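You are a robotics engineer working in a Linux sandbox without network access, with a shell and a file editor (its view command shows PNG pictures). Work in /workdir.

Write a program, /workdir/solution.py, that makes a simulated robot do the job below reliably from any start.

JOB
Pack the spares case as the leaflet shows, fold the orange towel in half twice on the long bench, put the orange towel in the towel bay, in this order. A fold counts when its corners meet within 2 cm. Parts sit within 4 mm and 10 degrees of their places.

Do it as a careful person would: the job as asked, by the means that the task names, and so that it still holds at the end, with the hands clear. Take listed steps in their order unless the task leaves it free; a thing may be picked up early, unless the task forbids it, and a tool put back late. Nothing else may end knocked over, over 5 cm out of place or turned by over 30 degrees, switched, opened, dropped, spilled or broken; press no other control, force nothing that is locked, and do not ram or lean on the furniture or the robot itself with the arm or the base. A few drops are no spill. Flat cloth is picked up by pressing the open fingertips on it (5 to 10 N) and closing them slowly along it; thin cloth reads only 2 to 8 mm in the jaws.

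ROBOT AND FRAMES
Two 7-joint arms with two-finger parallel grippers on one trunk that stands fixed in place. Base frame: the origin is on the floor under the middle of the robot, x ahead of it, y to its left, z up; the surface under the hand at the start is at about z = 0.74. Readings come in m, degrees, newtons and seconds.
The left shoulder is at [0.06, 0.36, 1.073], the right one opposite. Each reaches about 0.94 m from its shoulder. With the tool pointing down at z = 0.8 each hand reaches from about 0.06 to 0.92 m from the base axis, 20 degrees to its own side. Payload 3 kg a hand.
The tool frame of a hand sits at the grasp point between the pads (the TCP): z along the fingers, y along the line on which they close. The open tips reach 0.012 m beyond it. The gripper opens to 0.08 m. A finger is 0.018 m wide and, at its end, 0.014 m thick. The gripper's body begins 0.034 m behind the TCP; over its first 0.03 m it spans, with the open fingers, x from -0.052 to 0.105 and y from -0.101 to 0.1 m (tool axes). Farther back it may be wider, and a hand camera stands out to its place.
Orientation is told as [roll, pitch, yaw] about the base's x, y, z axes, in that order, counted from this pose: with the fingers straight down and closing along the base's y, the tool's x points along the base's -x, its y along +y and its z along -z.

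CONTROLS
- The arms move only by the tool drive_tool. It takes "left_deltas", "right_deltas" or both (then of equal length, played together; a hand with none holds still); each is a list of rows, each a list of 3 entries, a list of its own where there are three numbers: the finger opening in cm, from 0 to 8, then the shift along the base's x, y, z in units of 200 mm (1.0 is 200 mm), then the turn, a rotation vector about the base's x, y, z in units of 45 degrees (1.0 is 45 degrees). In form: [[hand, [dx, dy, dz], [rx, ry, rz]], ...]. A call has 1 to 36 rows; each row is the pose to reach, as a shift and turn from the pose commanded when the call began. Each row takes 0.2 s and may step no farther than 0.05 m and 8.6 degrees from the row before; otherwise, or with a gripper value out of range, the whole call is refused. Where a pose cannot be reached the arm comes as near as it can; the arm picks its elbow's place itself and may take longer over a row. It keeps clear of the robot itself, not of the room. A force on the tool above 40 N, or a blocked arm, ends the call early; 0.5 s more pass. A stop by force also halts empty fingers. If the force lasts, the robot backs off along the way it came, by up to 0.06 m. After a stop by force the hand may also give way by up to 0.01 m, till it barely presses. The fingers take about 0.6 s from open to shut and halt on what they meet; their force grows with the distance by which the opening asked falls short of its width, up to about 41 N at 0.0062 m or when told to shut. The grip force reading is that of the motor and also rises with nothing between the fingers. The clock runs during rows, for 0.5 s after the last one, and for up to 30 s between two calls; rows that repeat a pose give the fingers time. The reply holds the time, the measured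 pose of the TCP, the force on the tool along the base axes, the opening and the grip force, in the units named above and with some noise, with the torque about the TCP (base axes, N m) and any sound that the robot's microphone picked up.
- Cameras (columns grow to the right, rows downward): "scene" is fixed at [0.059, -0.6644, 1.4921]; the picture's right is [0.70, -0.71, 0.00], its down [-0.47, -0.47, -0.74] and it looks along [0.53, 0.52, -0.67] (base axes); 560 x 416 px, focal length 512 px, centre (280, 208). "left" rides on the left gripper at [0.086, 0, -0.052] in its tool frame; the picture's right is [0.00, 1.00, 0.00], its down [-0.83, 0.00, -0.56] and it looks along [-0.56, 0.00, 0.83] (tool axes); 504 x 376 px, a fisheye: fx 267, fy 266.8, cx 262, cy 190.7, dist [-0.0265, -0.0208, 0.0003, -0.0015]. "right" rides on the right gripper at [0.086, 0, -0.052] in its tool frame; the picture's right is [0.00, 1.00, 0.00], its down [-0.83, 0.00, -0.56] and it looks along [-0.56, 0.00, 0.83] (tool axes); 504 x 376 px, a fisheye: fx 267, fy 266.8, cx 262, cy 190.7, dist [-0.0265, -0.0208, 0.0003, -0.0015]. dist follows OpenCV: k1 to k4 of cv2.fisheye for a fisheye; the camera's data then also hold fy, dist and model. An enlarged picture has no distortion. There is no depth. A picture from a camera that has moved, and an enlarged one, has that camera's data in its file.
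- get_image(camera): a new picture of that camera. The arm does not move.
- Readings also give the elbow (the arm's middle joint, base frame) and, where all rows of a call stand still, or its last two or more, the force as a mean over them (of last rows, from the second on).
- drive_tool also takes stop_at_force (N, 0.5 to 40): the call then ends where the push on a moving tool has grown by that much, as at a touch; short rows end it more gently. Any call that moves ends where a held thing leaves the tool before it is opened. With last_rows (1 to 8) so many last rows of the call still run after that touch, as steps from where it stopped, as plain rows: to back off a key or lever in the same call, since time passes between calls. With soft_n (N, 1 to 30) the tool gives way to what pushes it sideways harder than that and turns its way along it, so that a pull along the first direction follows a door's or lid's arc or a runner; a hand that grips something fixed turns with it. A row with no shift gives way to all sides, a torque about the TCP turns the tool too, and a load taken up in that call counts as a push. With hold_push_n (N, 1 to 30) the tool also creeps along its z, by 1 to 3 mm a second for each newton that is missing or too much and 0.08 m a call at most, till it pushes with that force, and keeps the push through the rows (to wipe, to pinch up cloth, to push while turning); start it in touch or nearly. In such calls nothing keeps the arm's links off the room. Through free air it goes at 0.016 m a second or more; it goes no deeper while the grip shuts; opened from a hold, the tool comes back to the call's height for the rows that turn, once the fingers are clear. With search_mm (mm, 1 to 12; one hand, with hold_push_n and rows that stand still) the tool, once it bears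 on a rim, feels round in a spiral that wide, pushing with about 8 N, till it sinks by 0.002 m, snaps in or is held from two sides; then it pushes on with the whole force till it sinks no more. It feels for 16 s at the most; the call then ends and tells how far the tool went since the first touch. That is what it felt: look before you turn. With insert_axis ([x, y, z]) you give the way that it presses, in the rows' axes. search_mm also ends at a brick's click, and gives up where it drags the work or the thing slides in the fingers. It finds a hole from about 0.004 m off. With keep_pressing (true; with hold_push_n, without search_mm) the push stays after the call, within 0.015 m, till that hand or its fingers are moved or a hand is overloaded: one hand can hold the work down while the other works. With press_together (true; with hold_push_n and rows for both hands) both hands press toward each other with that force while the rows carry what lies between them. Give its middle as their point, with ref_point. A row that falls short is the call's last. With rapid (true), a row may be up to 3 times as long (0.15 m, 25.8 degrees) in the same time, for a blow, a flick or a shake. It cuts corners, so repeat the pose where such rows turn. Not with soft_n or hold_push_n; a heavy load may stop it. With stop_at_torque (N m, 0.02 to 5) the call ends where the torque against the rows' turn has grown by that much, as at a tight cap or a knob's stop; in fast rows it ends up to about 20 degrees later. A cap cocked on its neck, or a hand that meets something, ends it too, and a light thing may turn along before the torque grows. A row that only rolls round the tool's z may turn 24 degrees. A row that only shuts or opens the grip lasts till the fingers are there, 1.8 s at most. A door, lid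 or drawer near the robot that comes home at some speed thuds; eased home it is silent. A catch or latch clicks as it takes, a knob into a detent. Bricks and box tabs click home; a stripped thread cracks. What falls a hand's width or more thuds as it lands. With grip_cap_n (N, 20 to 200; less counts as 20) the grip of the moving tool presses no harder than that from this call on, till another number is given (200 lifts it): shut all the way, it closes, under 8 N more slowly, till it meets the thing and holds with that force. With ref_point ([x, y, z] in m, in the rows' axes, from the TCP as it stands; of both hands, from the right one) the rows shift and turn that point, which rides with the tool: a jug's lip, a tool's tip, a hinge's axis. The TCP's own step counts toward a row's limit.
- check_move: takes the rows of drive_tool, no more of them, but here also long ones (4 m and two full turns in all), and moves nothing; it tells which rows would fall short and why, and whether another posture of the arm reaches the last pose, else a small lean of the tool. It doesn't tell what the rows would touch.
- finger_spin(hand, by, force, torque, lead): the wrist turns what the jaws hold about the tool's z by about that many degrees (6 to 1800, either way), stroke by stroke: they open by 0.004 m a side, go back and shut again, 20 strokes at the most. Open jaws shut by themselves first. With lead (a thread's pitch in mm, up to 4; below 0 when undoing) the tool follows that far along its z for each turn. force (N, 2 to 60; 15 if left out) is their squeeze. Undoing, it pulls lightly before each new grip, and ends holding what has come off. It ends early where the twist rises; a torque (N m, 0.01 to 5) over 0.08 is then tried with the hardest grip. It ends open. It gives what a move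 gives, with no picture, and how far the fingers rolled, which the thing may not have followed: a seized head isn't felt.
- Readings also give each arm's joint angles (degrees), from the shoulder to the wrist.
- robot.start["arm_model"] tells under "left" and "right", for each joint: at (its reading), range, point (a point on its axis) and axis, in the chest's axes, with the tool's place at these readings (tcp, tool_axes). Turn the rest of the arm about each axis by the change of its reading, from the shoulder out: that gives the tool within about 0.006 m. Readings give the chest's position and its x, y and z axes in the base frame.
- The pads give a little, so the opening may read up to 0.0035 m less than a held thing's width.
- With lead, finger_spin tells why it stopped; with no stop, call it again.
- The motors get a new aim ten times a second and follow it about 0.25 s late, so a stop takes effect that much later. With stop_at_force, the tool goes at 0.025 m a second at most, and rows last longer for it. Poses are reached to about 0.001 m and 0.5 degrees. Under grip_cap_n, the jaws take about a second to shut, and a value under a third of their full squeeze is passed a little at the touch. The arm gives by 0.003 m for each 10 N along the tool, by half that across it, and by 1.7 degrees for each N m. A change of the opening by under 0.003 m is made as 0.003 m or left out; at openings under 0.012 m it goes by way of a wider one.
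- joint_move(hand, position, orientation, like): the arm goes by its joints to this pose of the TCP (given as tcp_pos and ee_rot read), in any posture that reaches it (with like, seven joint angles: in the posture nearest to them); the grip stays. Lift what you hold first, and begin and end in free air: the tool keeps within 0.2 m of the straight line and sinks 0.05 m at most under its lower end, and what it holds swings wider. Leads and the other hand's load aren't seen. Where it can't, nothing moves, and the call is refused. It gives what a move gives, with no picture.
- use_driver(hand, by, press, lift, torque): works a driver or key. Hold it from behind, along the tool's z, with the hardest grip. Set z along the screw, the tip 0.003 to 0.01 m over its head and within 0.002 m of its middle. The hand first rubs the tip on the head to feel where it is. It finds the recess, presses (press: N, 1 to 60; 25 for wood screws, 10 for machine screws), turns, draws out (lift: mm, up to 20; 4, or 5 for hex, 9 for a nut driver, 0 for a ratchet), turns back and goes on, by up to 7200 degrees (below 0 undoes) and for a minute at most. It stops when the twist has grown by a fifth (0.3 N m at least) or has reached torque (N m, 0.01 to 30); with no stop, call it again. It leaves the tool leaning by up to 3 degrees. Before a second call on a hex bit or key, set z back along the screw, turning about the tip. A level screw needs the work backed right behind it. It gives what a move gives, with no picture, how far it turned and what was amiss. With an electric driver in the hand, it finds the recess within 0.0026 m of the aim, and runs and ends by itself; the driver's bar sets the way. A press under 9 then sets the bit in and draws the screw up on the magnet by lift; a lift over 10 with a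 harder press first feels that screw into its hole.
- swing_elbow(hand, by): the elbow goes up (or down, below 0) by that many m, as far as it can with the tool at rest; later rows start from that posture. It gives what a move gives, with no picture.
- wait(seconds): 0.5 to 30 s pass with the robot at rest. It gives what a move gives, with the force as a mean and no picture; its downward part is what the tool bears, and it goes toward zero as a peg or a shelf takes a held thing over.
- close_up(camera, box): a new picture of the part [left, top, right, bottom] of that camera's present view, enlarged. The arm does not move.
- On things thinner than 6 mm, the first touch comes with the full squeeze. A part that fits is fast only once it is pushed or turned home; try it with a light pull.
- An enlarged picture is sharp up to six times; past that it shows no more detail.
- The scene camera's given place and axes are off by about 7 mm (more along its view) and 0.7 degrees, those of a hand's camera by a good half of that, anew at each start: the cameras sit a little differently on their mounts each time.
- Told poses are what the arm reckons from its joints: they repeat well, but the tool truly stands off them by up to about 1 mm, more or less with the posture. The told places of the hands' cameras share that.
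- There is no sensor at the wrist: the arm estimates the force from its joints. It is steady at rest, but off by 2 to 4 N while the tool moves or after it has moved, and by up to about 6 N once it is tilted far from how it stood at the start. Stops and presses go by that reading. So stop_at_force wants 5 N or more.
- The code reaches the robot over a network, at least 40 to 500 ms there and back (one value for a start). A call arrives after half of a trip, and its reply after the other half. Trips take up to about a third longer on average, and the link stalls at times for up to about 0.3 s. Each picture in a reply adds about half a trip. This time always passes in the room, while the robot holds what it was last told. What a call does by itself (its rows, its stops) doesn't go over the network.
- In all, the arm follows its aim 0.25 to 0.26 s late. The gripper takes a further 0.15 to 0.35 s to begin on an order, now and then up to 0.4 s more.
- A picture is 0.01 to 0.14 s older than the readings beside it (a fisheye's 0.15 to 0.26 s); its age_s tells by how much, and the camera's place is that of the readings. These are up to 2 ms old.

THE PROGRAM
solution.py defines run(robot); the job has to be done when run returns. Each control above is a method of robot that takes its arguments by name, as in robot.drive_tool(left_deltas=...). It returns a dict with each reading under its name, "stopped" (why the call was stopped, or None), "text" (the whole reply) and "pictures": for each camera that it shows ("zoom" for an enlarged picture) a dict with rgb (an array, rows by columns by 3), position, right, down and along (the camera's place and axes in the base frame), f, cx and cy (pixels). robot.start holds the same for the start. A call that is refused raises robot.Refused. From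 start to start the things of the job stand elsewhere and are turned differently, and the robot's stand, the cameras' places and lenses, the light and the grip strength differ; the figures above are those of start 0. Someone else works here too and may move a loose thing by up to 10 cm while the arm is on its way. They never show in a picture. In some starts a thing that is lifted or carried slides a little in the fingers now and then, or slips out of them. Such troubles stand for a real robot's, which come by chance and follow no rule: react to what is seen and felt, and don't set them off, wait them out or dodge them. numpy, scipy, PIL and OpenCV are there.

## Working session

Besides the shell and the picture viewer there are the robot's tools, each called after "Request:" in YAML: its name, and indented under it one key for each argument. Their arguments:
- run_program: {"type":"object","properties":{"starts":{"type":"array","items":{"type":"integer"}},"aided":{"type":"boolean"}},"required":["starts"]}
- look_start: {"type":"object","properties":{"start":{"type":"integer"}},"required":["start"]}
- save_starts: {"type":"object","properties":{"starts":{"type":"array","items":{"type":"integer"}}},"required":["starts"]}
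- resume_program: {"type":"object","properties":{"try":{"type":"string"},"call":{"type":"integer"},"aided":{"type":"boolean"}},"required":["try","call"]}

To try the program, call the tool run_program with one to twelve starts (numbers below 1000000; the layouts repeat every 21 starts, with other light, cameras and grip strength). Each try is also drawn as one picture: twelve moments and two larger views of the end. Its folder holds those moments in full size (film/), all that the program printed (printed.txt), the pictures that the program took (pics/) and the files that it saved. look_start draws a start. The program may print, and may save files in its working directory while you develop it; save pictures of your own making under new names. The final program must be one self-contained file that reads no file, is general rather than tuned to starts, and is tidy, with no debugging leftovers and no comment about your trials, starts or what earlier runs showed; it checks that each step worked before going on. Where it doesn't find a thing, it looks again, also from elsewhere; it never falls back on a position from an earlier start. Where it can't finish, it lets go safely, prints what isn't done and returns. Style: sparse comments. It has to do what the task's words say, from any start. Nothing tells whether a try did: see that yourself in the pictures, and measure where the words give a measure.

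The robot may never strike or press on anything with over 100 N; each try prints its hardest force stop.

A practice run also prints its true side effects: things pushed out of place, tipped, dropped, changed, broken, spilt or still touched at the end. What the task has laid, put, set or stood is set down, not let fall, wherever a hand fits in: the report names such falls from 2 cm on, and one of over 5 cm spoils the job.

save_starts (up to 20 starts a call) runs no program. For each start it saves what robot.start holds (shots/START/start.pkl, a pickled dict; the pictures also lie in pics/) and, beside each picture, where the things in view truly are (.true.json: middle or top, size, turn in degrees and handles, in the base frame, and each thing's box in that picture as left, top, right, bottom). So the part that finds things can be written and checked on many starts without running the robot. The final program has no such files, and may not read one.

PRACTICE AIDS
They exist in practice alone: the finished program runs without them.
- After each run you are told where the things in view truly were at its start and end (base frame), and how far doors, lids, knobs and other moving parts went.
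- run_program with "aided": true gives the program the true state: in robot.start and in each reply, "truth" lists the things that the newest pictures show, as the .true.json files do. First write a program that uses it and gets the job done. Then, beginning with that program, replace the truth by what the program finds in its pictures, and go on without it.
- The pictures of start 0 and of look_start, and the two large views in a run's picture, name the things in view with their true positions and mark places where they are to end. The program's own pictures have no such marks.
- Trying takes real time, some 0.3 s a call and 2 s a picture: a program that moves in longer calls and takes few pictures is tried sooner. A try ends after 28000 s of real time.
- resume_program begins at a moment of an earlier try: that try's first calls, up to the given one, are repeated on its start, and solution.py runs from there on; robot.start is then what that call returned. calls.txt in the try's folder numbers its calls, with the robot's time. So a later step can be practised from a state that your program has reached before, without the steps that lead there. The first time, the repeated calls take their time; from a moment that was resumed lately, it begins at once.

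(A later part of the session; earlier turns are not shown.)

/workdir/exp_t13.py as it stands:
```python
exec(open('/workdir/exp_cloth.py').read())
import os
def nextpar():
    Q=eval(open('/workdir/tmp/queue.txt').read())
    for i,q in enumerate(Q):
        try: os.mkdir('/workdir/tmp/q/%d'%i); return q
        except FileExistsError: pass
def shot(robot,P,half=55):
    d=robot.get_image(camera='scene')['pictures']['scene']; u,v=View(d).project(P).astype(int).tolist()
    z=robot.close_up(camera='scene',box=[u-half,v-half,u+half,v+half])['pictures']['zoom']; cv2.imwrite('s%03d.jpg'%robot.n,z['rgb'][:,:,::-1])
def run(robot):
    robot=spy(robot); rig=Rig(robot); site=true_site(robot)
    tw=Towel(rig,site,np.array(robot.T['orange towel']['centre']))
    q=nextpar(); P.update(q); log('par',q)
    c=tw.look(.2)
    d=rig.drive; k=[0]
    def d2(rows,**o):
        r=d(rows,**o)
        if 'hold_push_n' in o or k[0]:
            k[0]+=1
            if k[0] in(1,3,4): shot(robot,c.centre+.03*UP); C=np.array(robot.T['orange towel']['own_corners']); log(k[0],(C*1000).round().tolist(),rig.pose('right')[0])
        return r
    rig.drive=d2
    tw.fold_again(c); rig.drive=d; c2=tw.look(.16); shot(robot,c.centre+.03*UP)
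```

```bash
cd /workdir && cat src/00_core.py
```

```text
"""Pack the spares case, fold the orange towel twice and lay it in the towel bay."""
import copy
import itertools

import cv2
import numpy as np
from scipy import ndimage
from scipy.optimize import least_squares, minimize
from scipy.spatial.transform import Rotation

BENCH = 0.74
UP = np.array([0.0, 0.0, 1.0])
DOWNWARD = np.diag([-1.0, 1.0, -1.0])
SIDE = {"left": 1, "right": -1}
OTHER = {"left": "right", "right": "left"}
SHOULDER = {hand: np.array([0.06, 0.36 * side, 1.073]) for hand, side in SIDE.items()}
LENS, SIGHT = np.array([0.086, 0.0, -0.052]), np.array([-0.56, 0.0, 0.83])
TIP = 0.012
SAFE, TALLEST = 0.9, 0.825
ORIGIN = np.zeros(3), np.eye(3)
PLAY = 0.0045


class Trouble(Exception):
    """A step did not come off."""


# ---------------------------------------------------------------- geometry

def unit(v):
    v = np.asarray(v, float)
    return v / (np.linalg.norm(v, axis=-1, keepdims=True) + 1e-12)


def norm(v):
    return np.linalg.norm(v, axis=-1)


def wrap(degrees):
    return (degrees + 180.0) % 360.0 - 180.0


def turn(vector):
    return Rotation.from_rotvec(vector).as_matrix()


def spin(degrees):
    c, s = np.cos(np.radians(degrees)), np.sin(np.radians(degrees))
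    return np.array([[c, -s, 0], [s, c, 0], [0, 0, 1.0]])


def lean(degrees):
    c, s = np.cos(np.radians(degrees)), np.sin(np.radians(degrees))
    return np.array([[c, 0, s], [0, 1.0, 0], [-s, 0, c]])


def tool(yaw, pitch=0.0):
    """Tool axes; a positive pitch raises the camera's side."""
    return spin(yaw) @ lean(pitch) @ DOWNWARD


def heading(v):
    return np.degrees(np.arctan2(v[1], v[0]))


def bearing(degrees):
    return spin(degrees)[:, 0]


def at(xy, z):
    return np.array([xy[0], xy[1], z], float)


def angle(a, b):
    return np.degrees(np.arccos(np.clip(np.sum(unit(a) * unit(b), -1), -1, 1)))


def swing(a, b):
    """The rotation vector of the shortest turn from direction a to b."""
    axis = np.cross(a, b)
    if norm(axis) < 1e-9:
        axis = np.cross(a, [0.6, 0.8, 0.0])
    return unit(axis) * np.radians(angle(a, b))


def turn_between(Ra, Rb):
    return Rotation.from_matrix(Rb @ Ra.T).as_rotvec()


def yaw_and_tilt(R):
    tilt = swing(-UP, R[:, 2])
    return heading(-(turn(-tilt) @ R)[:, 0]), tilt


# ---------------------------------------------------------------- pictures

class View:
    """A picture with the place of its camera."""

    def __init__(self, data, mount=np.zeros(6)):
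        self.data = data
        self.rgb = np.ascontiguousarray(data["rgb"])
        self.shape = self.rgb.shape[:2]
        self.focal = np.array([data["f"], data.get("fy", data["f"])], float)
        self.centre = np.array([data["cx"], data["cy"]], float) - 0.5
        self.dist = data["dist"] if data.get("model") == "fisheye" else None
        u, _, vt = np.linalg.svd(np.array([data["right"], data["down"], data["along"]], float).T)
        self.told = np.array(data["position"], float), u @ vt
        self.hidden = np.zeros(self.shape, bool)
        self.maps = {}
        self.remount(mount)

    def remount(self, mount):
        position, axes = self.told
        self.eye = position + axes @ mount[:3]
        self.axes = axes @ turn(mount[3:])

    def project(self, points):
        c = (np.asarray(points) - self.eye) @ self.axes
        if self.dist is None:
            return self.centre + self.focal * c[..., :2] / np.maximum(c[..., 2:], 1e-3)
        r = np.hypot(c[..., 0], c[..., 1]) + 1e-12
        t = np.minimum(np.arctan2(r, c[..., 2]), 1.4)
        bent = t * (1 + sum(k * t ** (2 * i + 2) for i, k in enumerate(self.dist)))
        return self.centre + self.focal * c[..., :2] * (bent / r)[..., None]

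    def on_plane(self, z):
        """For an enlarged picture: the points at a height that its pixels show."""
        u, v = np.meshgrid(np.arange(self.shape[1]), np.arange(self.shape[0]))
        rays = np.dstack([(np.dstack([u, v]) - self.centre) / self.focal, np.ones(self.shape)]) @ self.axes.T
        return self.eye + rays * (z - self.eye[2]) / np.minimum(rays[..., 2:], -0.05)

    def inside(self, pixels, border=0):
        return ((pixels >= border) & (pixels <= np.array(self.shape[::-1]) - 1 - border)).all(-1)

    def sample(self, image, pixels):
        if not pixels.size:
            return np.zeros(pixels.shape[:-1] + image.shape[2:], image.dtype)
        got = cv2.remap(image, np.float32(pixels).reshape(-1, pixels.shape[-2], 2), None, cv2.INTER_LINEAR)
        return got.reshape(pixels.shape[:-1] + image.shape[2:])

    def colour(self):
        if "colour" not in self.maps:
            self.maps["colour"] = cv2.GaussianBlur(np.float32(self.rgb), (0, 0), 0.8) / 255
        return self.maps["colour"]

    def tone(self):
        """Log ratios of red and of blue to green, and log brightness."""
        if "tone" not in self.maps:
            r, g, b = cv2.split(np.log(self.colour() + 0.02))
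            self.maps["tone"] = cv2.merge([r - g, b - g, (r + g + b) / 3])
        return self.maps["tone"]

    def cover(self, *hulls):
        """The pixels within the convex hulls of sets of points."""
        mask = np.zeros(self.shape, np.uint8)
        for points in hulls:
            if ((points - self.eye) @ self.axes[:, 2]).min() > 0.005:
                cv2.fillConvexPoly(mask, cv2.convexHull(np.int32(self.project(points).clip(-9e3, 9e3))), 1)
        return mask > 0

    def sees(self, pixels, border=2):
        return self.inside(pixels, border) & (self.sample(self.hidden.view(np.uint8), pixels) == 0)


# ---------------------------------------------------------------- the arms

def box_corners(low, high):
    return np.array(list(itertools.product(*zip(low, high))))


def hand_boxes(opening):
    """The gripper as boxes (low corner, high corner) in the tool frame; the four of the fingers come first."""
    g = opening / 2
    return np.array([
        [[-0.009, g, -0.012], [0.009, g + 0.0155, TIP]],
        [[-0.009, -g - 0.0155, -0.012], [0.009, -g, TIP]],
        [[-0.011, g + 0.004, -0.036], [0.011, g + 0.027, -0.010]],
        [[-0.011, -g - 0.027, -0.036], [0.011, -g - 0.004, -0.010]],
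        [[-0.021, -0.103, -0.070], [0.021, 0.103, -0.034]],
        [[-0.032, -0.105, -0.130], [0.032, 0.105, -0.065]],
        [[-0.052, -0.018, -0.086], [-0.020, 0.018, -0.044]],
        [[0.076, -0.016, -0.087], [0.101, 0.016, -0.054]],
        [[0.076, -0.016, -0.087], [0.113, 0.016, -0.068]],
        [[0.020, -0.008, -0.102], [0.085, 0.008, -0.070]],
        [[-0.050, -0.050, -0.290], [0.050, 0.050, -0.110]],
        [[-0.066, -0.090, -0.160], [0.066, 0.090, -0.115]],
    ])


def hand_gaps(p, R, opening, points):
    """For stacks of poses: how far each box of the hand is from the nearest of some points."""
    points = points[norm(points - p.mean(0)) < 0.32 + norm(p - p.mean(0)).max()]
    boxes = hand_boxes(opening)
    if not len(points):
        return np.ones((len(p), len(boxes)))
    local = np.float32((points - p[:, None]) @ R)
    gaps = []
    for low, high in np.float32(boxes):
        x, y, z = (np.maximum(low[k] - local[..., k], local[..., k] - high[k]) for k in range(3))
        outside = np.sqrt(np.maximum(x, 0) ** 2 + np.maximum(y, 0) ** 2 + np.maximum(z, 0) ** 2)
        gaps.append((outside + np.minimum(np.maximum(np.maximum(x, y), z), 0)).min(1))
    return np.array(gaps).T


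def hide_hand(view):
    p, R = view.tool
    g = view.opening / 2
    pad = box_corners([-0.0095, g - 0.0007, -0.007], [0.0095, g + 0.0157, TIP])
    link = np.r_[box_corners([-0.01, g + 0.007, -0.007], [0.01, g + 0.017, -0.005]),
                 box_corners([-0.012, g + 0.017, -0.026], [0.012, g + 0.028, -0.021])]
    root = box_corners([-0.012, g + 0.011, -0.04], [0.012, g + 0.028, -0.021])
    body = [box_corners([-0.025, y, -0.06], [0.024, y + 0.03, -0.033]) for y in np.arange(-0.105, 0.1, 0.03)]
    pieces = [piece * [1, side, 1] for piece in (pad, link, root) for side in (1, -1)] + body
    view.hidden = view.cover(*[piece @ R.T + p for piece in pieces])


def posture(hand, p, R):
    """Wrist, elbow and joints 5 to 7 of an arm with its elbow up, for stacks of tool poses."""
    shoulder = SHOULDER[hand]
    upper, fore = 0.3266, 0.3928
    z = R[..., 2]
    flange = p - 0.207 * z
    out = unit((flange - shoulder) * [1, 1, 0])
    offset = unit(np.cross(z, np.cross(out, UP)))
    for _ in range(8):
        wrist = flange - 0.088 * offset
        span = norm(wrist - shoulder)
        line = unit(wrist - shoulder)
        across = unit(np.cross(UP, line))
        over = np.cross(line, across)
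        s = np.clip(span, 0.1, upper + fore - 1e-3)
        a = np.arccos((upper ** 2 + s ** 2 - fore ** 2) / (2 * upper * s))[..., None]
        b = np.arccos((fore ** 2 + s ** 2 - upper ** 2) / (2 * fore * s))[..., None] + 0.2116
        forearm = np.cos(b) * line - np.sin(b) * over
        offset = unit(offset + unit(forearm - np.sum(forearm * z, -1, keepdims=True) * z))
    elbow = shoulder + upper * (np.cos(a) * line + np.sin(a) * over)
    hinge = np.cross(offset, z)
    q7 = np.degrees(np.arctan2(np.sum(offset * R[..., 1], -1), -np.sum(offset * R[..., 0], -1)))
    return wrist, elbow, span, angle(hinge, across), angle(forearm, z), wrap(SIDE[hand] * -q7 + 45) - 45


def strain(hand, p, R, nearest=0.3):
    """How awkward tool poses are for an arm: 0 is easy, 1 and more is out of reach."""
    _, _, span, q5, q6, q7 = posture(hand, p, R)
    return np.max([(span - 0.62) / 0.09, 1 + (nearest - span) / 0.1, (q5 - 45) / 70, (29 - q6) / 32, (q6 - 115) / 40,
                   (np.abs(q7 + 45) - 115) / 42, 0 * span], axis=0)


def arms_apart(left, right):
    """The room between the forearms and wrists of the two arms, for stacks of their tool poses."""
    t = np.linspace(0, 1, 7)[:, None]
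    links = []
    for hand, (p, R) in zip(SIDE, (left, right)):
        wrist, elbow, tip, z = (v[..., None, :] for v in (*posture(hand, p, R)[:2], p, R[..., 2]))
        links.append(np.concatenate([elbow + t * (wrist - elbow), tip - (0.14 + 0.12 * t) * z], -2))
    return norm(links[0][..., None, :] - links[1][..., None, :, :]).min((-1, -2)) - 0.11


def leaning(hand, p, R, degrees):
    """Tool axes with the fingers leaning away from the shoulder, which stretches the reach."""
    axis = np.cross(unit((p - SHOULDER[hand]) * [1, 1, 0]), UP)
    return turn(np.radians(degrees) * axis) @ R


def eased(hand, p, R, limit=0.7):
    """The tool's axes, leaning no more than the reach calls for."""
    leans = np.array(sorted(range(-24, 40, 3), key=abs))
    options = leaning(hand, p, R, leans[:, None])
    load = strain(hand, np.tile(p, (len(options), 1)), options)
    return options[np.argmin(np.maximum(load, limit) + 0.003 * np.abs(leans))]


def viewpoint(hand, eye, target, yaw):
    """The easiest tool pose, turned little from a yaw, with the camera at an eye and facing a target; and its cost."""
    yaws = np.arange(0, 360, 15)
    R = np.array([turn(swing(tool(y) @ SIGHT, target - eye)) @ tool(y) for y in yaws])
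    p = eye - R @ LENS
    cost = np.maximum(strain(hand, p, R), 0.5) + 0.001 * np.abs(wrap(yaws - yaw)) + 0.004 * angle(R[..., 2], -UP)
    return (p[cost.argmin()], R[cost.argmin()]), cost.min()


def route(hand, start, end, t):
    """Poses at the fractions t of the way between two, turning so that the wrist stays within its range."""
    (yaw0, tilt0), (yaw1, tilt1) = yaw_and_tilt(start[1]), yaw_and_tilt(end[1])
    middle0, middle1 = (heading(p - SHOULDER[hand]) - 45 * SIDE[hand] for p in (start[0], end[0]))
    wound0, wound1 = SIDE[hand] * (posture(hand, *map(np.array, zip(start, end)))[-1] + 45)
    sweep = (wound1 + wrap(yaw1 - middle1 - wound1)) - (wound0 + wrap(yaw0 - middle0 - wound0)) + wrap(middle1 - middle0)
    if abs(sweep) > 335 and norm((end[0] - start[0])[:2]) < 0.1:
        sweep = wrap(sweep)
    t = np.asarray(t)[:, None]
    R = turn(tilt0 + t * (tilt1 - tilt0)) @ turn(np.radians(yaw0 + t * sweep) * UP) @ DOWNWARD
    return start[0] + t * (end[0] - start[0]), R


def rows_needed(hand, start, end):
    _, R = route(hand, start, end, np.linspace(0, 1, 13))
    turning = np.degrees(norm(Rotation.from_matrix(R[1:] @ R[:-1].transpose(0, 2, 1)).as_rotvec())).max() * 12
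    return max(norm(end[0] - start[0]) / 0.048, turning / 8.2)


class Rig:
    """The robot's controls in terms of poses in the base frame."""

    def __init__(self, robot):
        self.robot = robot
        self.now = robot.start
        self.asked = {hand: 0.08 for hand in SIDE}
        self.mount = {hand: np.zeros(6) for hand in SIDE}
        self.lens = {}
        for hand in SIDE:
            data = robot.start["pictures"][hand]
            p, R = self.pose(hand)
            local = {key: R.T @ data[key] for key in ("right", "down", "along")}
            self.lens[hand] = View({**data, **local, "position": R.T @ (data["position"] - p)})

    def pose(self, hand):
        R = Rotation.from_euler("xyz", self.now[hand + "_ee_rot"], degrees=True).as_matrix() @ DOWNWARD
        return np.array(self.now[hand + "_tcp_pos"], float), R

    def opening(self, hand):
        return self.now[hand + "_opening"]

    def wait(self, seconds):
        self.now = self.robot.wait(seconds=seconds)

    def drive(self, rows, **options):
        """Play rows of (position, axes, opening) for one or both hands; returns why they were stopped, if they were."""
        count = len(next(iter(rows.values())))
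        for first in range(0, count, 36):
            deltas = {}
            for hand, poses in rows.items():
                p0, R0 = poses[first - 1][:2] if first else self.pose(hand)
                deltas[hand + "_deltas"] = [
                    [float(np.clip(g * 100, 0, 8)), ((p - p0) / 0.2).tolist(),
                     (np.degrees(turn_between(R0, R)) / 45).tolist()] for p, R, g in poses[first:first + 36]]
                self.asked[hand] = poses[first:first + 36][-1][2]
            self.now = self.robot.drive_tool(**deltas, **options)
            if self.now["stopped"] or "out of reach" in self.now["text"]:
                return self.now["stopped"] or "out of reach"
        return None

    def move_both(self, stops, grip=None, pace=1.0, rest=0, **options):
        """Move hands through as many stops each, in step."""
        rows = {hand: [] for hand in stops}
        paths = [[self.pose(hand), *stops[hand]] for hand in stops]
        for legs in zip(*[list(zip(path, path[1:])) for path in paths]):
            count = int(max(rows_needed(hand, *leg) for hand, leg in zip(stops, legs)) / pace) + 1
            for hand, leg in zip(stops, legs):
                g = self.asked[hand] if grip is None else grip
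                rows[hand] += [(p, R, g) for p, R in zip(*route(hand, *leg, np.arange(1, count + 1) / count))]
        return self.drive({hand: poses + poses[-1:] * rest for hand, poses in rows.items()}, **options)

    def move(self, hand, *stops, **options):
        return self.move_both({hand: stops}, **options)

    def go(self, stops, **options):
        """Like move_both, for free air: a move that is cut short is an error."""
        stopped = self.move_both(stops, **options)
        if stopped:
            raise Trouble(f"a move was cut short ({stopped})")

    def over(self, hand, height=SAFE):
        p, R = self.pose(hand)
        return at(p, max(p[2], height)), R

    def park(self, *hands):
        """Take empty hands up and out to their sides, with the elbows up."""
        homes = {hand: (np.array([0.4, 0.63 * SIDE[hand], 1.05]), tool(0)) for hand in hands}
        away = [hand for hand in hands if self.miss(hand, *homes[hand]) > 0.02]
        if away and self.move_both({hand: [self.over(hand), homes[hand]] for hand in away}):
            for hand in away:
                self.move(hand, self.over(hand))
                self.move(hand, homes[hand])
        for hand in away:
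            bent = np.abs(self.now[hand + "_joint angles"])[[2, 4]].max() > 65
            if (bent or self.miss(hand, *homes[hand]) > 0.02) and not self.unwind(hand, *homes[hand]):
                raise Trouble(f"the {hand} arm cannot be parked")

    def unwind(self, hand, p, R):
        """Go by the joints to a pose, with the elbow up and a little outward; whether the arm could."""
        wrist, *_, q7 = posture(hand, p, R)
        like = [-SIDE[hand] * heading(wrist - SHOULDER[hand]) - 24, 30, 22, 115, -20, 40, q7 + 14]
        angles = Rotation.from_matrix(R @ DOWNWARD).as_euler("xyz", degrees=True)
        try:
            self.now = self.robot.joint_move(hand=hand, position=p.tolist(), orientation=angles.tolist(),
                                             like=[float(q) for q in like])
        except self.robot.Refused:
            return False
        return True

    def untwist(self, hand):
        """Put an empty arm right if its wrist has got wound the other way round."""
        if abs(self.now[hand + "_joint angles"][6] - posture(hand, *self.pose(hand))[-1]) > 100:
            self.move(hand, self.over(hand))
            p = self.pose(hand)[0] + 0.03 * UP
            self.unwind(hand, p, tool(heading(p - SHOULDER[hand])))

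    def gather(self, poses, grip):
        """Bring both hands near some poses, a little to their own sides, with the elbows out of each other's way."""
        spots = {hand: at(p, SAFE + 0.02) + [0, 0.07 * SIDE[hand], 0] for hand, (p, _) in poses.items()}
        wide = {hand: (p, eased(hand, p, poses[hand][1])) for hand, p in spots.items()}
        self.move_both({hand: [self.over(hand), wide[hand]] for hand in SIDE}, grip)
        for hand in SIDE:
            if not 3 < self.now[hand + "_joint angles"][2] < 70 or self.miss(hand, *wide[hand]) > 0.02:
                self.unwind(hand, *wide[hand])

    def set_grip(self, hands, openings, **options):
        return self.drive({hand: [(*self.pose(hand), g) for g in openings] for hand in hands}, **options)

    def miss(self, hand, p, R):
        """How far the hand is from a pose, in m, with a degree counted as a millimetre."""
        p0, R0 = self.pose(hand)
        return max(norm(p - p0), np.degrees(norm(turn_between(R0, R))) / 1000)

    def face(self, hand, eye, target, yaw=None):
        """Bring an empty hand's camera to an eye, or as near as the arm reaches."""
        self.untwist(hand)
        pose, _ = viewpoint(hand, eye, target, yaw_and_tilt(self.pose(hand)[1])[0] if yaw is None else yaw)
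        stopped = self.move(hand, self.over(hand), pose, grip=0.08, rest=2)
        if stopped == "out of reach":
            self.wait(0.5)
        elif stopped:
            raise Trouble(f"a move was cut short ({stopped})")

    def look(self, hand, centre=None, radius=None):
        """A picture from a hand's camera: the whole of it, or enlarged about a point."""
        p, R = self.pose(hand)
        if centre is None:
            data = self.robot.get_image(camera=hand)["pictures"][hand]
        else:
            lens = self.lens[hand]
            local = R.T @ (centre - p)
            half = int(np.clip(lens.focal[0] * np.arctan(radius / norm(local - lens.eye)), 42, 150))
            u, v = np.clip(lens.project(local), half, np.array(lens.shape[::-1]) - half).astype(int).tolist()
            data = self.robot.close_up(camera=hand, box=[u - half, v - half, u + half, v + half])["pictures"]["zoom"]
        view = View(data, self.mount[hand])
        view.hand, view.tool, view.opening = hand, (p, R), self.opening(hand)
        hide_hand(view)
        return view
```

```bash
cd /workdir && ls runs | tr '\n' ' '; for r in runs/041* runs/040* runs/039*; do echo; echo == $r; cut -c1-220 $r/log.txt | tail -25; done
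```

```text
003_start0 004_start0 005_start0 005_start1 005_start12 006_start0 007_start1 008_start0 009_start0 010_start1 010_start10 010_start12 010_start15 010_start4 010_start6 011_start7 011_start9 012_start1 012_start7 012_start9 013_start7 014_start7 015_start7 016_start7 017_start7 018_start7 019_start7 020_start17 020_start7 020_start9 021_start17 021_start7 021_start9 022_start9 023_start9 024_start9 025_start9 026_start9 027_start9 028_start9 029_start17 029_start7 029_start9 030_start9 031_start7 032_start7 033_start7 034_start7 035_start7 036_start7 037_start7 038_start7 039_start3 039_start7 039_start9 040_start9 041_start7 042_start9 043_start9 044_start9 045_start9 046_start9 047_start9 048_start9 049_start9 050_start9 051_start0 051_start15 051_start2 052_start1 052_start3 052_start4 052_start5 052_start6 052_start7 052_start8 052_start9 053_start10 053_start11 053_start12 053_start13 053_start14 053_start16 053_start17 053_start18 053_start19 053_start20 054_start20 055_start8 056_start1 056_start10 056_start12 057_start1 057_start10 057_start8 058_start1 058_start10 058_start8 059_start10 059_start15 059_start8 
== runs/041_start7
[8] strip Bn An Bf Af [[-133.  -69.    8.]
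 [-141.  -63.   11.]
 [ 140.  -63.    3.]
 [ 135.  -69.    7.]]
[13] pinch {'left': [0.535, 0.039, 0.758], 'right': [0.553, -0.051, 0.758]} True [0.0061, 0.0092]
[15] hang (18 -66 59) (9 -65 43) (-5 -64 42) (-24 -66 55) MAX 42 [0.0061, 0.0092]
[17] ('hang', 0) (13 -67 58) (2 -63 40) (-8 -63 41) (-16 -66 52) MAX 30 [0.0061, 0.0088]
[19]   laid (-62 -71 3) (-101 -62 3) (-112 -67 9) (-111 -69 15) MAX 50 [0.0061, 0.0088]
[24] ('hang', 45) (-7 -69 61) (-35 -72 49) (-47 -71 55) (-57 -74 72) MAX 50 [0.0048, 0.0085]
[26]   laid (-85 -72 4) (-123 -62 3) (-127 -62 13) (-119 -68 17) MAX 43 [0.0048, 0.0082]
[31] ('hang', 65) (-20 -66 60) (-36 -71 47) (-46 -68 51) (-58 -74 73) MAX 38 [0.0041, 0.0071]
[33]   laid (-93 -70 3) (-130 -65 3) (-133 -63 14) (-119 -70 19) MAX 40 [0.0041, 0.0065]
[38] ('hang', 80) (-30 -61 58) (-3 91 3) (-58 77 4) (-46 -72 66) MAX 169 [0.0037, 0.0044]
[40]   laid (-102 -73 3) (-174 102 3) (-169 109 18) (-114 -80 9) MAX 196 [0.0041, 0.0041]
[45] ('hang', 65) (-16 -64 49) (-40 97 3) (-42 105 5) (-25 -70 57) MAX 176 [0.0037, 0.0041]
[47]   laid (-107 -71 3) (-166 120 3) (-161 128 21) (-109 -80 9) MAX 215 [0.0037, 0.0041]
[51] open (-107 -72 3) (-166 121 3) (-162 128 21) (-109 -80 9) MAX 215 [0.0547, 0.0551]
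[53] end (-126 -73 3) (-187 119 3) (-183 127 21) (-128 -81 9) MAX 215 [0.0547, 0.0551]

== runs/040_start9
[12] pinch {'left': [0.603, 0.127, 0.758], 'right': [0.606, -0.114, 0.758]} True [0.0043, 0.0041]
[14] hang near-far L [-16.   1.  -1.] R [-20.   0.  -1.] [0.0043, 0.0041] 0.2407 [  -4.   19. -135.]
[16] ('hang', 90, 1) near-far L [-16.   0.   0.] R [-23.   0.   0.] [0.0043, 0.0041] 0.2397 [  -6.   20. -134.]
[18]   laid near-far L [-13.  -0.   7.] R [-9.  1.  6.] [0.0043, 0.0041] 0.2416 [-104.   16.  -25.]
[23] ('hang', 90, -1) near-far L [-16.  -0.   0.] R [-19.   1.   0.] [0.0043, 0.0041] 0.24 [  -5.   19. -134.]
[25]   laid near-far L [-8. -1. -8.] R [-11.   1.  -6.] [0.0043, 0.0041] 0.2404 [ 88.  21. -32.]
[30] ('hang', 45, 1) near-far L [-13.  -1.  -2.] R [-18.  -1.   0.] [0.0041, 0.0041] 0.2404 [  -2.   17. -135.]
[32]   laid near-far L [-12.  -2.   5.] R [-8.  0.  6.] [0.0041, 0.0041] 0.2396 [-108.   15.  -28.]
[37] ('hang', 15, 1) near-far L [-20.  -2.  -3.] R [-21.  -3.  -6.] [0.0041, 0.0041] 0.24 [  -1.   19. -135.]
[39]   laid near-far L [-15.  -4.   5.] R [-7. -1.  6.] [0.0041, 0.0041] 0.2401 [-104.   15.  -28.]
[44] ('hang', 15, -1) near-far L [-13.  -1.  -3.] R [-15.  -1.  -1.] [0.0041, 0.0041] 0.2396 [  15.   20. -132.]
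[46]   laid near-far L [-4. -2. -8.] R [-8. -2. -6.] [0.0041, 0.0041] 0.2407 [ 89.  21. -32.]

== runs/039_start3
[93] spread_by_edge True
[100] look [[0.723, 0.208, 0.743], [0.474, 0.19, 0.743], [0.48, -0.087, 0.743], [0.743, -0.068, 0.743]] xy [0.2496 0.2637 0.2767 0.2771 0.3727 0.3822] 0.96
[100]   quad [0.2593 0.2719 0.2736 0.2777] 0.0068 0.073 [0.0036 0.0066 0.0261] [np.float64(0.67), np.float64(0.77), np.float64(0.91), np.float64(0.56)]
[100] par {'inset': 0.009, 'w': 0.05, 'short': 0.042, 'wipe': 0, 'shear': 0.007}
[110] pinch {'left': [0.593, 0.174, 0.758], 'right': [0.6, -0.058, 0.758]} False [0.0399, 0.0399]
[110] fold_once False
[117] look [[0.716, 0.207, 0.743], [0.468, 0.178, 0.744], [0.494, -0.093, 0.743], [0.736, -0.068, 0.743]] xy [0.2433 0.2497 0.2722 0.2757 0.3638 0.3732] 0.93
[117]   quad [0.2543 0.2789 0.2605 0.2743] 0.0129 0.0701 [0.0037 0.0082 0.0337] [np.float64(0.7), np.float64(0.69), np.float64(0.81), np.float64(0.51)]
[122] pinch {'left': [0.687, 0.182, 0.758], 'right': [0.705, -0.051, 0.758]} True [0.004, 0.0046]
[126] lay (array([0.72, 0.05, 0.74]), np.float64(90.0), 1, 0.23500000000000001, 0.245, 0.022, 0.05) True
[126] spread_by_edge True
[133] look [[0.766, 0.184, 0.743], [0.502, 0.18, 0.748], [0.508, -0.091, 0.743], [0.768, -0.085, 0.743]] xy [0.2601 0.264  0.269  0.2711 0.3755 0.3771] 0.95
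[133]   quad [0.2647 0.2755 0.2656 0.2768] 0.0075 0.0727 [0.0032 0.0062 0.0317] [np.float64(0.16), np.float64(0.94), np.float64(0.68), np.float64(0.91)]
[133] par {'inset': 0.02, 'w': 0.054, 'short': 0.055, 'wipe': 0, 'shear': 0.007}
[138] pinch {'left': [0.626, 0.167, 0.758], 'right': [0.627, -0.069, 0.758]} True [0.0043, 0.0043]
[142] lay (array([ 0.525, -0.025,  0.74 ]), 25, 1, 0, 0.135, 0.035, 0.05) True
[142] fold_once True
[149] look [[0.621, 0.122, 0.743], [0.612, 0.108, 0.752], [0.364, -0.012, 0.75], [0.365, 0.016, 0.745]] xy [0.0166 0.028  0.2636 0.2755 0.2771 0.2898] 0.53
[149]   quad [0.2875 0.1463 0.282  0.1325] 0.0148 0.0393 [0.0084 0.0114 0.0204] [np.float64(0.14), np.float64(0.03), np.float64(0.47), np.float64(0.02)]
[149] F2 [[0.3835216599882009, -0.052022096352044536, 0.74], [-0.9116231599905511, -0.41102702363934246, 0.0]]
[154] pinch {'left': [0.606, 0.098, 0.758], 'right': [0.644, 0.015, 0.758]} True [0.0063, 0.0073]
[157] fold_again True
[165] look [[0.362, 0.006, 0.767], [0.353, -0.011, 0.758], [0.362, -0.011, 0.749], [0.363, 0.016, 0.744]] xy [0.009  0.01   0.017  0.0192 0.027  0.0288] 0.28
[165]   quad [0.157  0.1449 0.1405 0.1469] 0.015 0.0213 [0.0042 0.0222 0.0402] [np.float64(0.0), np.float64(0.01), np.float64(0.03), np.float64(0.0), np.float64(0.0)]
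[169] 1202.3237943649292

== runs/039_start7
[229]   quad [0.1674 0.2535 0.2704 0.3001] 0.0544 0.0453 [0.0074 0.0119 0.0314] [np.float64(0.97), np.float64(0.0), np.float64(0.62), np.float64(0.0), np.float64(0.77)]
[237] pinch {'left': [0.372, -0.029, 0.758], 'right': [0.604, -0.057, 0.758]} False [0.0401, 0.0401]
[237] spread_by_edge True
[244] look [[0.679, 0.108, 0.745], [0.505, -0.015, 0.743], [0.351, -0.062, 0.743], [0.62, -0.092, 0.743]] xy [0.1384 0.161  0.2085 0.2131 0.2707 0.3694] 0.61
[244]   quad [0.1837 0.2671 0.271  0.2806] 0.0534 0.0455 [0.0058 0.0088 0.0283] [np.float64(0.91), np.float64(0.04), np.float64(0.53), np.float64(0.86)]
[249] pinch {'left': [0.647, 0.105, 0.758], 'right': [0.591, -0.069, 0.758]} True [0.0037, 0.0044]
[254] lay (array([ 0.69 , -0.055,  0.74 ]), np.float64(90.0), 1, 0.23500000000000001, 0.245, 0.022, 0.05) True
[254] spread_by_edge True
[261] look [[0.741, 0.084, 0.743], [0.495, 0.062, 0.743], [0.479, -0.194, 0.743], [0.744, -0.188, 0.743]] xy [0.247  0.2565 0.2651 0.272  0.3528 0.382 ] 0.98
[261]   quad [0.2718 0.2751 0.27   0.2755] 0.0168 0.0737 [0.0018 0.0033 0.0063] [np.float64(0.82), np.float64(0.94), np.float64(0.91)]
[266] pinch {'left': [0.713, 0.059, 0.758], 'right': [0.712, -0.168, 0.758]} True [0.0041, 0.0044]
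[271] lay (array([ 0.69 , -0.055,  0.74 ]), np.float64(90.0), 1, 0.23500000000000001, 0.245, 0.022, 0.05) True
[271] spread_by_edge True
[278] look [[0.741, 0.084, 0.744], [0.496, 0.065, 0.743], [0.477, -0.191, 0.743], [0.741, -0.186, 0.743]] xy [0.2457 0.2567 0.264  0.27   0.3508 0.3812] 0.97
[278]   quad [0.2702 0.2758 0.2688 0.278 ] 0.0158 0.0735 [0.0007 0.0022 0.0052] [np.float64(0.83), np.float64(0.86), np.float64(0.03), np.float64(0.94)]
[283] pinch {'left': [0.711, 0.066, 0.758], 'right': [0.708, -0.169, 0.758]} True [0.0048, 0.0048]
[287] lay (array([ 0.69 , -0.055,  0.74 ]), np.float64(90.0), 1, np.float64(0.23685109363416224), 0.245, 0.022, 0.05) True
[287] spread_by_edge True
[294] look [[0.743, 0.08, 0.743], [0.476, 0.076, 0.743], [0.482, -0.199, 0.743], [0.746, -0.19, 0.743]] xy [0.2642 0.267  0.27   0.2751 0.379  0.382 ] 0.99
[294]   quad [0.2733 0.2748 0.2707 0.2759] 0.0064 0.0743 [0.0034 0.0049 0.0079] [np.float64(0.9), np.float64(0.9), np.float64(0.94), np.float64(0.89)]
[294] par {'inset': 0.016, 'w': 0.05, 'short': 0.049, 'wipe': 0, 'shear': 0.007}
[299] pinch {'left': [0.619, 0.056, 0.758], 'right': [0.617, -0.178, 0.758]} True [0.0088, 0.0041]
[304] lay (array([ 0.555, -0.085,  0.74 ]), 165, -1, 0, 0.135, 0.035, 0.05) False
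[304] fold_once False
[304] 1948.3345143795013

== runs/039_start9
[191] spread_by_edge True
[198] look [[0.665, -0.064, 0.743], [0.635, -0.18, 0.745], [0.486, 0.006, 0.748], [0.709, 0.099, 0.746]] xy [0.1198 0.1688 0.1922 0.2383 0.2416 0.2886] 0.46
[198]   quad [0.1832 0.2008 0.3258 0.162 ] 0.0511 0.0335 [0.0038 0.0173 0.0383] [np.float64(0.75), np.float64(0.18), np.float64(0.11), np.float64(0.81)]
[203] pinch {'left': [0.522, 0.007, 0.758], 'right': [0.623, -0.147, 0.758]} True [0.0043, 0.0046]
[208] lay (array([0.525, 0.005, 0.74 ]), np.float64(90.0), -1, 0.23500000000000001, 0.245, 0.022, 0.05) True
[208] spread_by_edge True
[215] look [[0.737, -0.132, 0.743], [0.499, -0.129, 0.744], [0.476, 0.142, 0.746], [0.737, 0.143, 0.749]] xy [0.238  0.261  0.272  0.275  0.3614 0.3784] 0.94
[215]   quad [0.2657 0.2732 0.2567 0.2793] 0.0242 0.0714 [0.0037 0.0037 0.0097] [np.float64(0.93), np.float64(0.76), np.float64(0.68), np.float64(0.0), np.float64(0.04)]
[220] pinch {'left': [0.709, 0.122, 0.758], 'right': [0.708, -0.111, 0.758]} True [0.0043, 0.0043]
[224] lay (array([0.645, 0.02 , 0.74 ]), np.float64(102.0), 1, 0.23500000000000001, 0.245, 0.022, 0.05) True
[224] spread_by_edge True
[231] look [[0.719, -0.108, 0.743], [0.463, -0.16, 0.743], [0.406, 0.113, 0.743], [0.679, 0.157, 0.747]] xy [0.2612 0.268  0.2765 0.2789 0.3832 0.3836] 0.99
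[231]   quad [0.2743 0.2756 0.2703 0.2768] 0.008 0.0748 [0.0044 0.0059 0.0074] [np.float64(0.82), np.float64(0.29), np.float64(0.87), np.float64(0.87)]
[231] par {'inset': 0.012, 'w': 0.05, 'short': 0.045000000000000005, 'wipe': 0, 'shear': 0.007}
[236] pinch {'left': [0.538, 0.118, 0.758], 'right': [0.583, -0.114, 0.758]} True [0.0046, 0.0041]
[240] lay (array([ 0.54 , -0.025,  0.74 ]), 15, 1, 0, 0.135, 0.035, 0.05) True
[240] fold_once True
[247] look [[0.372, 0.034, 0.749], [0.391, 0.033, 0.75], [0.657, 0.097, 0.747], [0.637, 0.112, 0.743]] xy [0.019  0.025  0.2584 0.2736 0.2762 0.2919] 0.53
[247]   quad [0.29   0.1396 0.2883 0.139 ] 0.0156 0.0398 [0.0091 0.0106 0.0211] [np.float64(0.12), np.float64(0.02), np.float64(0.0), np.float64(0.0), np.float64(0.47)]
[247] F2 [[0.39225429517480476, -0.024279804723830557, 0.74], [-0.9658795052547064, -0.25899185570594097, 0.0]]
[252] pinch {'left': [0.648, 0.092, 0.758], 'right': [0.672, 0.003, 0.758]} True [0.0043, 0.0038]
[255] fold_again True
[262] look [[0.362, 0.021, 0.749], [0.381, 0.023, 0.75], [0.361, -0.011, 0.754], [0.381, 0.037, 0.758]] xy [0.014  0.0191 0.0248 0.032  0.0394 0.052 ] 0.28
[262]   quad [0.1686 0.1429 0.1341 0.1456] 0.0215 0.0212 [0.018 0.024 0.036] [np.float64(0.01), np.float64(0.01), np.float64(0.03), np.float64(0.0), np.float64(0.0)]
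[266] 2008.2994556427002
```

```bash
cd /workdir && ls -la exp_t1[0-9].py exp_t2*.py && cat exp_t17.py exp_t18.py | head -150; cat devtail.py; cat packlog.py
```

```text
-rw-r--r-- 1 agent agent 1654 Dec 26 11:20 exp_t10.py
-rw-r--r-- 1 agent agent 2494 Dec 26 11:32 exp_t11.py
-rw-r--r-- 1 agent agent 1267 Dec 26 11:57 exp_t12.py
-rw-r--r-- 1 agent agent 1127 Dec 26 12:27 exp_t13.py
-rw-r--r-- 1 agent agent  931 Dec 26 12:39 exp_t14.py
-rw-r--r-- 1 agent agent 1760 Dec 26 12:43 exp_t15.py
-rw-r--r-- 1 agent agent  783 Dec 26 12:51 exp_t16.py
-rw-r--r-- 1 agent agent 1717 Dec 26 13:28 exp_t17.py
-rw-r--r-- 1 agent agent 1973 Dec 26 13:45 exp_t18.py
-rw-r--r-- 1 agent agent  387 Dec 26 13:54 exp_t19.py
-rw-r--r-- 1 agent agent 1210 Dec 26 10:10 exp_t2.py
-rw-r--r-- 1 agent agent 1309 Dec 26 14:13 exp_t20.py
-rw-r--r-- 1 agent agent 1012 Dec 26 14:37 exp_t21.py
exec(open('/workdir/exp_t13.py').read())
def run(robot):
    robot=spy(robot); rig=Rig(robot); site=true_site(robot); tw=Towel(rig,site,None)
    def cs():
        robot.get_image(camera='scene'); return np.array(robot.T['orange towel']['own_corners'])
    C=cs(); iL=np.argsort(-C[:,1])[:2]; iR=np.argsort(-C[:,1])[2:]; iL=iL[np.argsort(C[iL,0])]; iR=iR[np.argsort(C[iR,0])]
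    a,b=at(C[iL].mean(0),BENCH),at(C[iR].mean(0),BENCH); u=unit(b-a)
    def st(tag):
        C=cs(); l,r=(rig.pose(h)[0] for h in SIDE); F=spin(heading(l-r)-90)
        log(tag,'near-far L',(C[iL[0]]-C[iL[1]])@F*1000,'R',(C[iR[0]]-C[iR[1]])@F*1000,[rig.opening(h) for h in SIDE],round(norm(l-r),4),(C[iL[0]]-l)@F*1000)
    poses,_,_=tw.pinch_poses([(a+.017*u,u),(b-.017*u,-u)],.04)
    tw.pinch(poses,.04,.006); l,r=(rig.pose(h)[0] for h in SIDE); m,line0,span=(l+r)/2,heading(l-r),norm(l-r)
    def through(stops,**o):
        P_=[tw.hold_poses(*s) for s in stops]; return rig.move_both({h:[p[h] for p in P_] for h in SIDE},**o)
    through([(at(m,.92),line0,span)],rest=5); st('hang')
    for line,sense,end in ((90,1,[.62,0,.74]),(90,-1,[.48,0,.74]),(45,1,[.58,-.05,.74]),(15,1,[.54,-.025,.74]),(15,-1,[.54,.06,.74])):
        way=bearing(line-90*sense); end=np.array(end); drop=.135; run=.05; low=.035
        through([(at(end-(drop+run)*way,.92),line,span)],rest=5); st(('hang',line,sense))
        stops=[(at(end-back*way,BENCH+height),line,span) for back,height in ((drop+run,drop+.02),(drop+run-.05,.72*drop+.025),(.68*drop+run-.05,.58*drop+.025),(-.012,low+.02),(0,low))]
        through(stops,rest=2); st('  laid'); shot(robot,end-.06*way,70)
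        through([(at(end-.06*way,.92),line,span)])
    rig.set_grip(SIDE,[0]*3)
PREC=0
exec(open('/workdir/exp_t13.py').read())
def run(robot):
    robot=spy(robot); rig=Rig(robot); site=true_site(robot); tw=Towel(rig,site,None)
    def cs():
        robot.get_image(camera='scene'); return np.array(robot.T['orange towel']['own_corners'])
    C=cs(); C=C[np.argsort(C[:,0])]; way=unit((C[2:].mean(0)-C[:2].mean(0))*[1,1,0]); side=np.cross(UP,way); mid=at(C.mean(0),BENCH)+.066*side
    C=cs(); order=np.argsort(C[:,2]+.1*((C-mid)@way>0)); log('strip Bn An Bf Af',(C[order]-mid)@spin(heading(way))*1000)
    def st(tag):
        C=cs()[order[[3,2,0,1]]]; l,r=(rig.pose(h)[0] for h in SIDE); F=spin(heading(l-r)-90); Q=(C-at((l+r)/2,BENCH))@F*1000
        log(tag,' '.join('(%d %d %d)'%tuple(q) for q in Q),'MAX %d'%norm(Q[:,None,:2]-Q[:,:2]).max(),[rig.opening(h) for h in SIDE])
    def poses(m,line,roll): return {h:(m+s*.046*bearing(line),turn(np.radians(roll)*bearing(line))@tool(line+90+90*s,-12)) for h,s in SIDE.items()}
    def through(stops,**o):
        P_=[poses(*s) for s in stops]; r=rig.move_both({h:[p[h] for p in P_] for h in SIDE},**o)
        if r: log('STOP',r)
    line0=heading(side); tw.pinch(poses(mid+.018*UP,line0,0),.055,.012,9); through([(at(mid,.92),line0,0)],rest=4); st('hang')
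    end=np.array([.6,0,.74]); way=bearing(0)
    for roll in (0,45,65,80,65):
        r=np.radians(roll); clear=lambda z: min(roll,np.interp(z,[.031,.058,.082,.1,.115],[30,45,60,75,85]))
        through([(at(end-.17*way,.92),90,roll)],rest=4); st(('hang',roll))
        through([(at(end-back*way,BENCH+z),90,clear(z)) for back,z in((.17,.15),(.125,.115),(.085,.095),(.045,.075),(-.008,.05),(0,.042))],rest=2); st('  laid'); shot(robot,end-.06*way,70)
        if roll==65 and robot.n>40: break
        through([(at(end-.08*way,.92),90,0)])
    rig.set_grip(SIDE,[.015,.03,.045,.055,.055]); st('open'); rig.move_both({h:[(rig.pose(h)[0]+[.02,0,.1],rig.pose(h)[1])] for h in SIDE},rest=3); st('end');  rig.park('right'); shot(robot,end-.06*way,70)
PREC=0
import pickle, time, sys
class Spy:
    """dev: logs calls, keeps truth, pickles views"""
    def __init__(s,r):
        s.r=r; s.start=r.start; s.Refused=r.Refused; s.T={}; s.n=0; s.upd(r.start)
        if not all(h in (r.start.get('pictures') or {}) for h in SIDE):
            got=[s.upd(r.get_image(camera=h)) for h in SIDE]; s.n=3; s.start={**r.wait(seconds=.5),'pictures':{**got[0]['pictures'],**got[1]['pictures']}}
    def upd(s,r):
        s.time=r.get('time_s',getattr(s,'time',0))
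        for t in r.get('truth') or []: s.T[t['name']]=t
        return r
    def __getattr__(s,name):
        def f(**kw):
            r=s.upd(getattr(s.r,name)(**kw)); s.n+=1
            if name=='drive_tool':
                o={k:v for k,v in kw.items() if 'deltas' not in k}
                print(s.n,r['time_s'],round(time.time()-T0),[(h[0],len(kw[h+'_deltas']),r[h+'_tcp_pos'],r[h+'_ee_rot'],r[h+'_wrist_force'],r[h+'_opening'],r[h+'_grip_force'],r[h+'_joint angles']) for h in SIDE if h+'_deltas' in kw],o,r['stopped'] or '',[l for l in r['text'].split('\n') if 'sound' in l or 'short' in l or 'heard' in l] or '',file=CALLS,flush=True)
            return r
        return f
CALLS=open('drive.txt','w'); LOG=open('log.txt','w'); VIEWS=open('views.pkl','wb'); SPY=[None]; T0=time.time()
def log(*a):
    with np.printoptions(precision=4 if "PREC" not in globals() else PREC,suppress=True,linewidth=200): print('[%d]'%SPY[0].n,*a,file=LOG,flush=True)
def spy(robot):
    SPY[0]=Spy(robot); return SPY[0]
_look=Rig.look
def _look2(self,hand,centre=None,radius=None,*a,**k):
    v=_look(self,hand,centre,radius,*a,**k); d=dict(v.data); d['rgb']=cv2.imencode('.jpg',v.rgb,[1,97,cv2.IMWRITE_JPEG_SAMPLING_FACTOR,cv2.IMWRITE_JPEG_SAMPLING_FACTOR_444])[1]
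    v.n=SPY[0].n
    pickle.dump(dict(n=v.n,data=d,hand=hand,tool=v.tool,opening=v.opening,mount=self.mount[hand].copy(),centre=centre,radius=radius,truth=dict(SPY[0].T),by=sys._getframe(1).f_code.co_name),VIEWS); VIEWS.flush()
    return v
Rig.look=_look2
import re
def _tr(shape):
    t=[t for n,t in SPY[0].T.items() if n.endswith(shape.name)]
    return t[0] if t else None
def _d(part):
    if not part: return None
    t=_tr(part.shape); s='%s c%s tilt %.1f'%(part.shape.name,np.round(part.centre,4),part.tilt())
    if hasattr(part,'score'): s+=' sc %.2f con %.2f m %.2f odds %.2f'%(part.score,part.contour,part.match,part.rest.odds)
    s+=' sup %.2f'%part.support
    if t: s+=' | err %s ttilt %s'%(np.round((part.centre-t['centre'])*1000,1),t['tilt'])
    return s
def _wrap(owner,name,after,before=None):
    f=getattr(owner,name) if owner else globals()[name]
    def g(*a,**k):
        if before: before(*a,**k)
        try: r=f(*a,**k)
        except Trouble as e:
            log('TROUBLE in',name,':',e); raise
        if after: after(r,*a,**k)
        return r
    setattr(owner,name,g) if owner else globals().__setitem__(name,g)
PARTS=open('parts.pkl','wb')
def _keep(kind,part,views):
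    if part: pickle.dump((kind,part.shape.name,part.centre,part.axes,[v.n for v in views]),PARTS); PARTS.flush()
_wrap(None,'settle',lambda r,p,rest,views,reaches: (log('  confirm',_d(r)),_keep('confirm',r,views)) if len(reaches)==4 else None)
_wrap(None,'find_part',lambda r,sh,site,views,*a: (log('  find',sh.name,_d(r)),_keep('find',r,views)))
_wrap(None,'fit_held',lambda r,p,v,k: log('  held None') if not r else (log('  held',_d(r),'shift(tool)',np.round((r.centre-p.centre)@v.tool[1]*1000,1),'swing %.1f'%angle(r.axis,p.axis),'con %.2f'%contour(r,[v])[0]),_keep('held',r,[v])))
def _slab(r,slab,*a,**k):
    t=SPY[0].T.get('yellow spares case')
    if slab.half[0]==CASE_HALF[0]: log('  case sup %.2f'%r[1],'shift',np.round((r[0].world(FOAM_MIDDLE)-slab.world(FOAM_MIDDLE))[:2]*1000,1),'%.2f'%(r[0].yaw-slab.yaw),t and np.round((r[0].centre-t['centre'])[:2]*1000,1))
_wrap(None,'snap_slab',_slab)
def _mv(m,site,terrain,part,*a):
    if not m: return log('PLAN none',_d(part))
    log('PLAN t=%.0f'%SPY[0].time,part.shape.name,m.hand,'cost %.2f'%m.cost,'hold',np.round(m.hold.p[0]*1000+[0,0,part.shape.height*500]),'pitch %.0f'%(angle(m.hold.R[0][:,2],-UP)*np.sign(m.hold.R[0][2,0])),'w %.1f'%(m.hold.width[0]*1000),'case' if m.goals.in_case else 'bench',np.round(m.pose[0],3),np.round(m.goal[0],3))
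_wrap(None,'plan_move',_mv)
_wrap(Packer,'lower',lambda r,s,h,*a,**k: (r or s.rig.now['stopped']) and log('  lower left %.1f'%(r*1000),s.rig.now[h+'_wrist_force'],(s.rig.now['stopped'] or '')[:70]))
_wrap(Packer,'pick',lambda r,s,p,t,m: log('  picked' if r else '  not picked','%.1f'%(s.rig.opening(m.hand)*1000)))
_wrap(Packer,'place',lambda r,s,*a: log('  placed',_d(r)))
_wrap(Packer,'search',None,lambda s,sh: log('SEARCH',sh.name))
_wrap(Packer,'pack',lambda r,s,sh: log('PACKED' if sh in s.packed else 'FAILED',sh.name,'t=%.0f'%SPY[0].time))
_wrap(Packer,'feel_in',lambda r,s,h,pose: log('  FEEL left %.1f'%(r*1000),np.round((s.rig.pose(h)[0]-pose[0])*1000,1),s.rig.now[h+'_wrist_force'],s.rig.now['stopped'],[l for l in s.rig.now['text'].split('\n') if not re.match(r'(left|right|time|chest)[_ ]',l)]))
_wrap(Packer,'inspect',lambda r,s: (log('INSPECTED',[x.name for x in s.unpacked()],'t=%.0f'%SPY[0].time),verdict()),lambda s: log('INSPECT'))
_wrap(None,'orient',lambda r,p,v: r is not p and log('  FLIPPED',p.shape.name))
def _tc():
    t=SPY[0].T.get('orange towel')
    if not t: return ''
    C=np.array(t['own_corners']); D=np.sort(norm(C[:,None,:2]-C[:,:2])[np.triu_indices(4,1)])*1000
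    return 'TRUE d %s z %s'%(np.round(D).astype(int),np.round((C[:,2]-BENCH)*1000).astype(int))
def _lk(c,s,layers=1):
    q,stray=c.quad(); log('LOOK',layers,'t=%.0f'%SPY[0].time,np.round(c.centre[:2],3),'sides',np.round(norm(q-np.roll(q,1,0))*1000).astype(int),'stray %.0f'%(stray*1000),_tc())
_wrap(Towel,'look',_lk)
_wrap(Towel,'pinch',lambda r,s,poses,*a,**k: log('  pinch',r,[(h[0],np.round(poses[h][0][:2],3).tolist(),s.rig.opening(h)) for h in poses]))
for _n in ('lay','fold_once','fold_again','is_strip','spread_by_edge','spread_by_tip','in_bay','put_away','stow'): _wrap(Towel,_n,lambda r,*a,_n=_n: log(' ',_n,r))
_wrap(Towel,'gap',lambda r,s,c: log('  gap %.1f'%(r*1000),np.round(np.array(s.top_corner(c)[3:])*1000,1) if r<1 else ''))
_wrap(Towel,'fold_twice',lambda r,s: log('FOLDED' if r else 'FOLD FAILED','t=%.0f'%SPY[0].time))
def verdict():
    T=SPY[0].T; t=T.get('yellow spares case')
    if not t: return
    c=Slab(t['centre'],t['yaw'],CASE_HALF); out=[]
    for sh in SHAPES:
        p=_tr(sh)
        if p: out.append('%s %.1f/%d'%(sh.name.split()[0][:4]+sh.name.split()[-1][:2],norm(c.local(np.array(p['centre']))-at(sh.pocket,FLOOR+sh.height/2))*1000,p['tilt']))
    log('END',*out)
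_unw=Rig.unwind
def _unw2(s,h,p,R):
    q=s.now[h+'_joint angles']; t=SPY[0].time; r=_unw(s,h,p,R); log('  unwind',h,r,np.round(q).astype(int),'->',np.round(s.now[h+'_joint angles']).astype(int),'%.1fs'%(SPY[0].time-t)); return r
Rig.unwind=_unw2
_drv=Rig.drive
def _drv2(s,rows,**o):
    r=_drv(s,rows,**o)
    if r=='out of reach': log('  SHORT',sys._getframe(2).f_code.co_name,re.findall(r'(\w+) hand out of reach.*?\((row.*?degrees)',s.now['text']))
    return r
Rig.drive=_drv2
```

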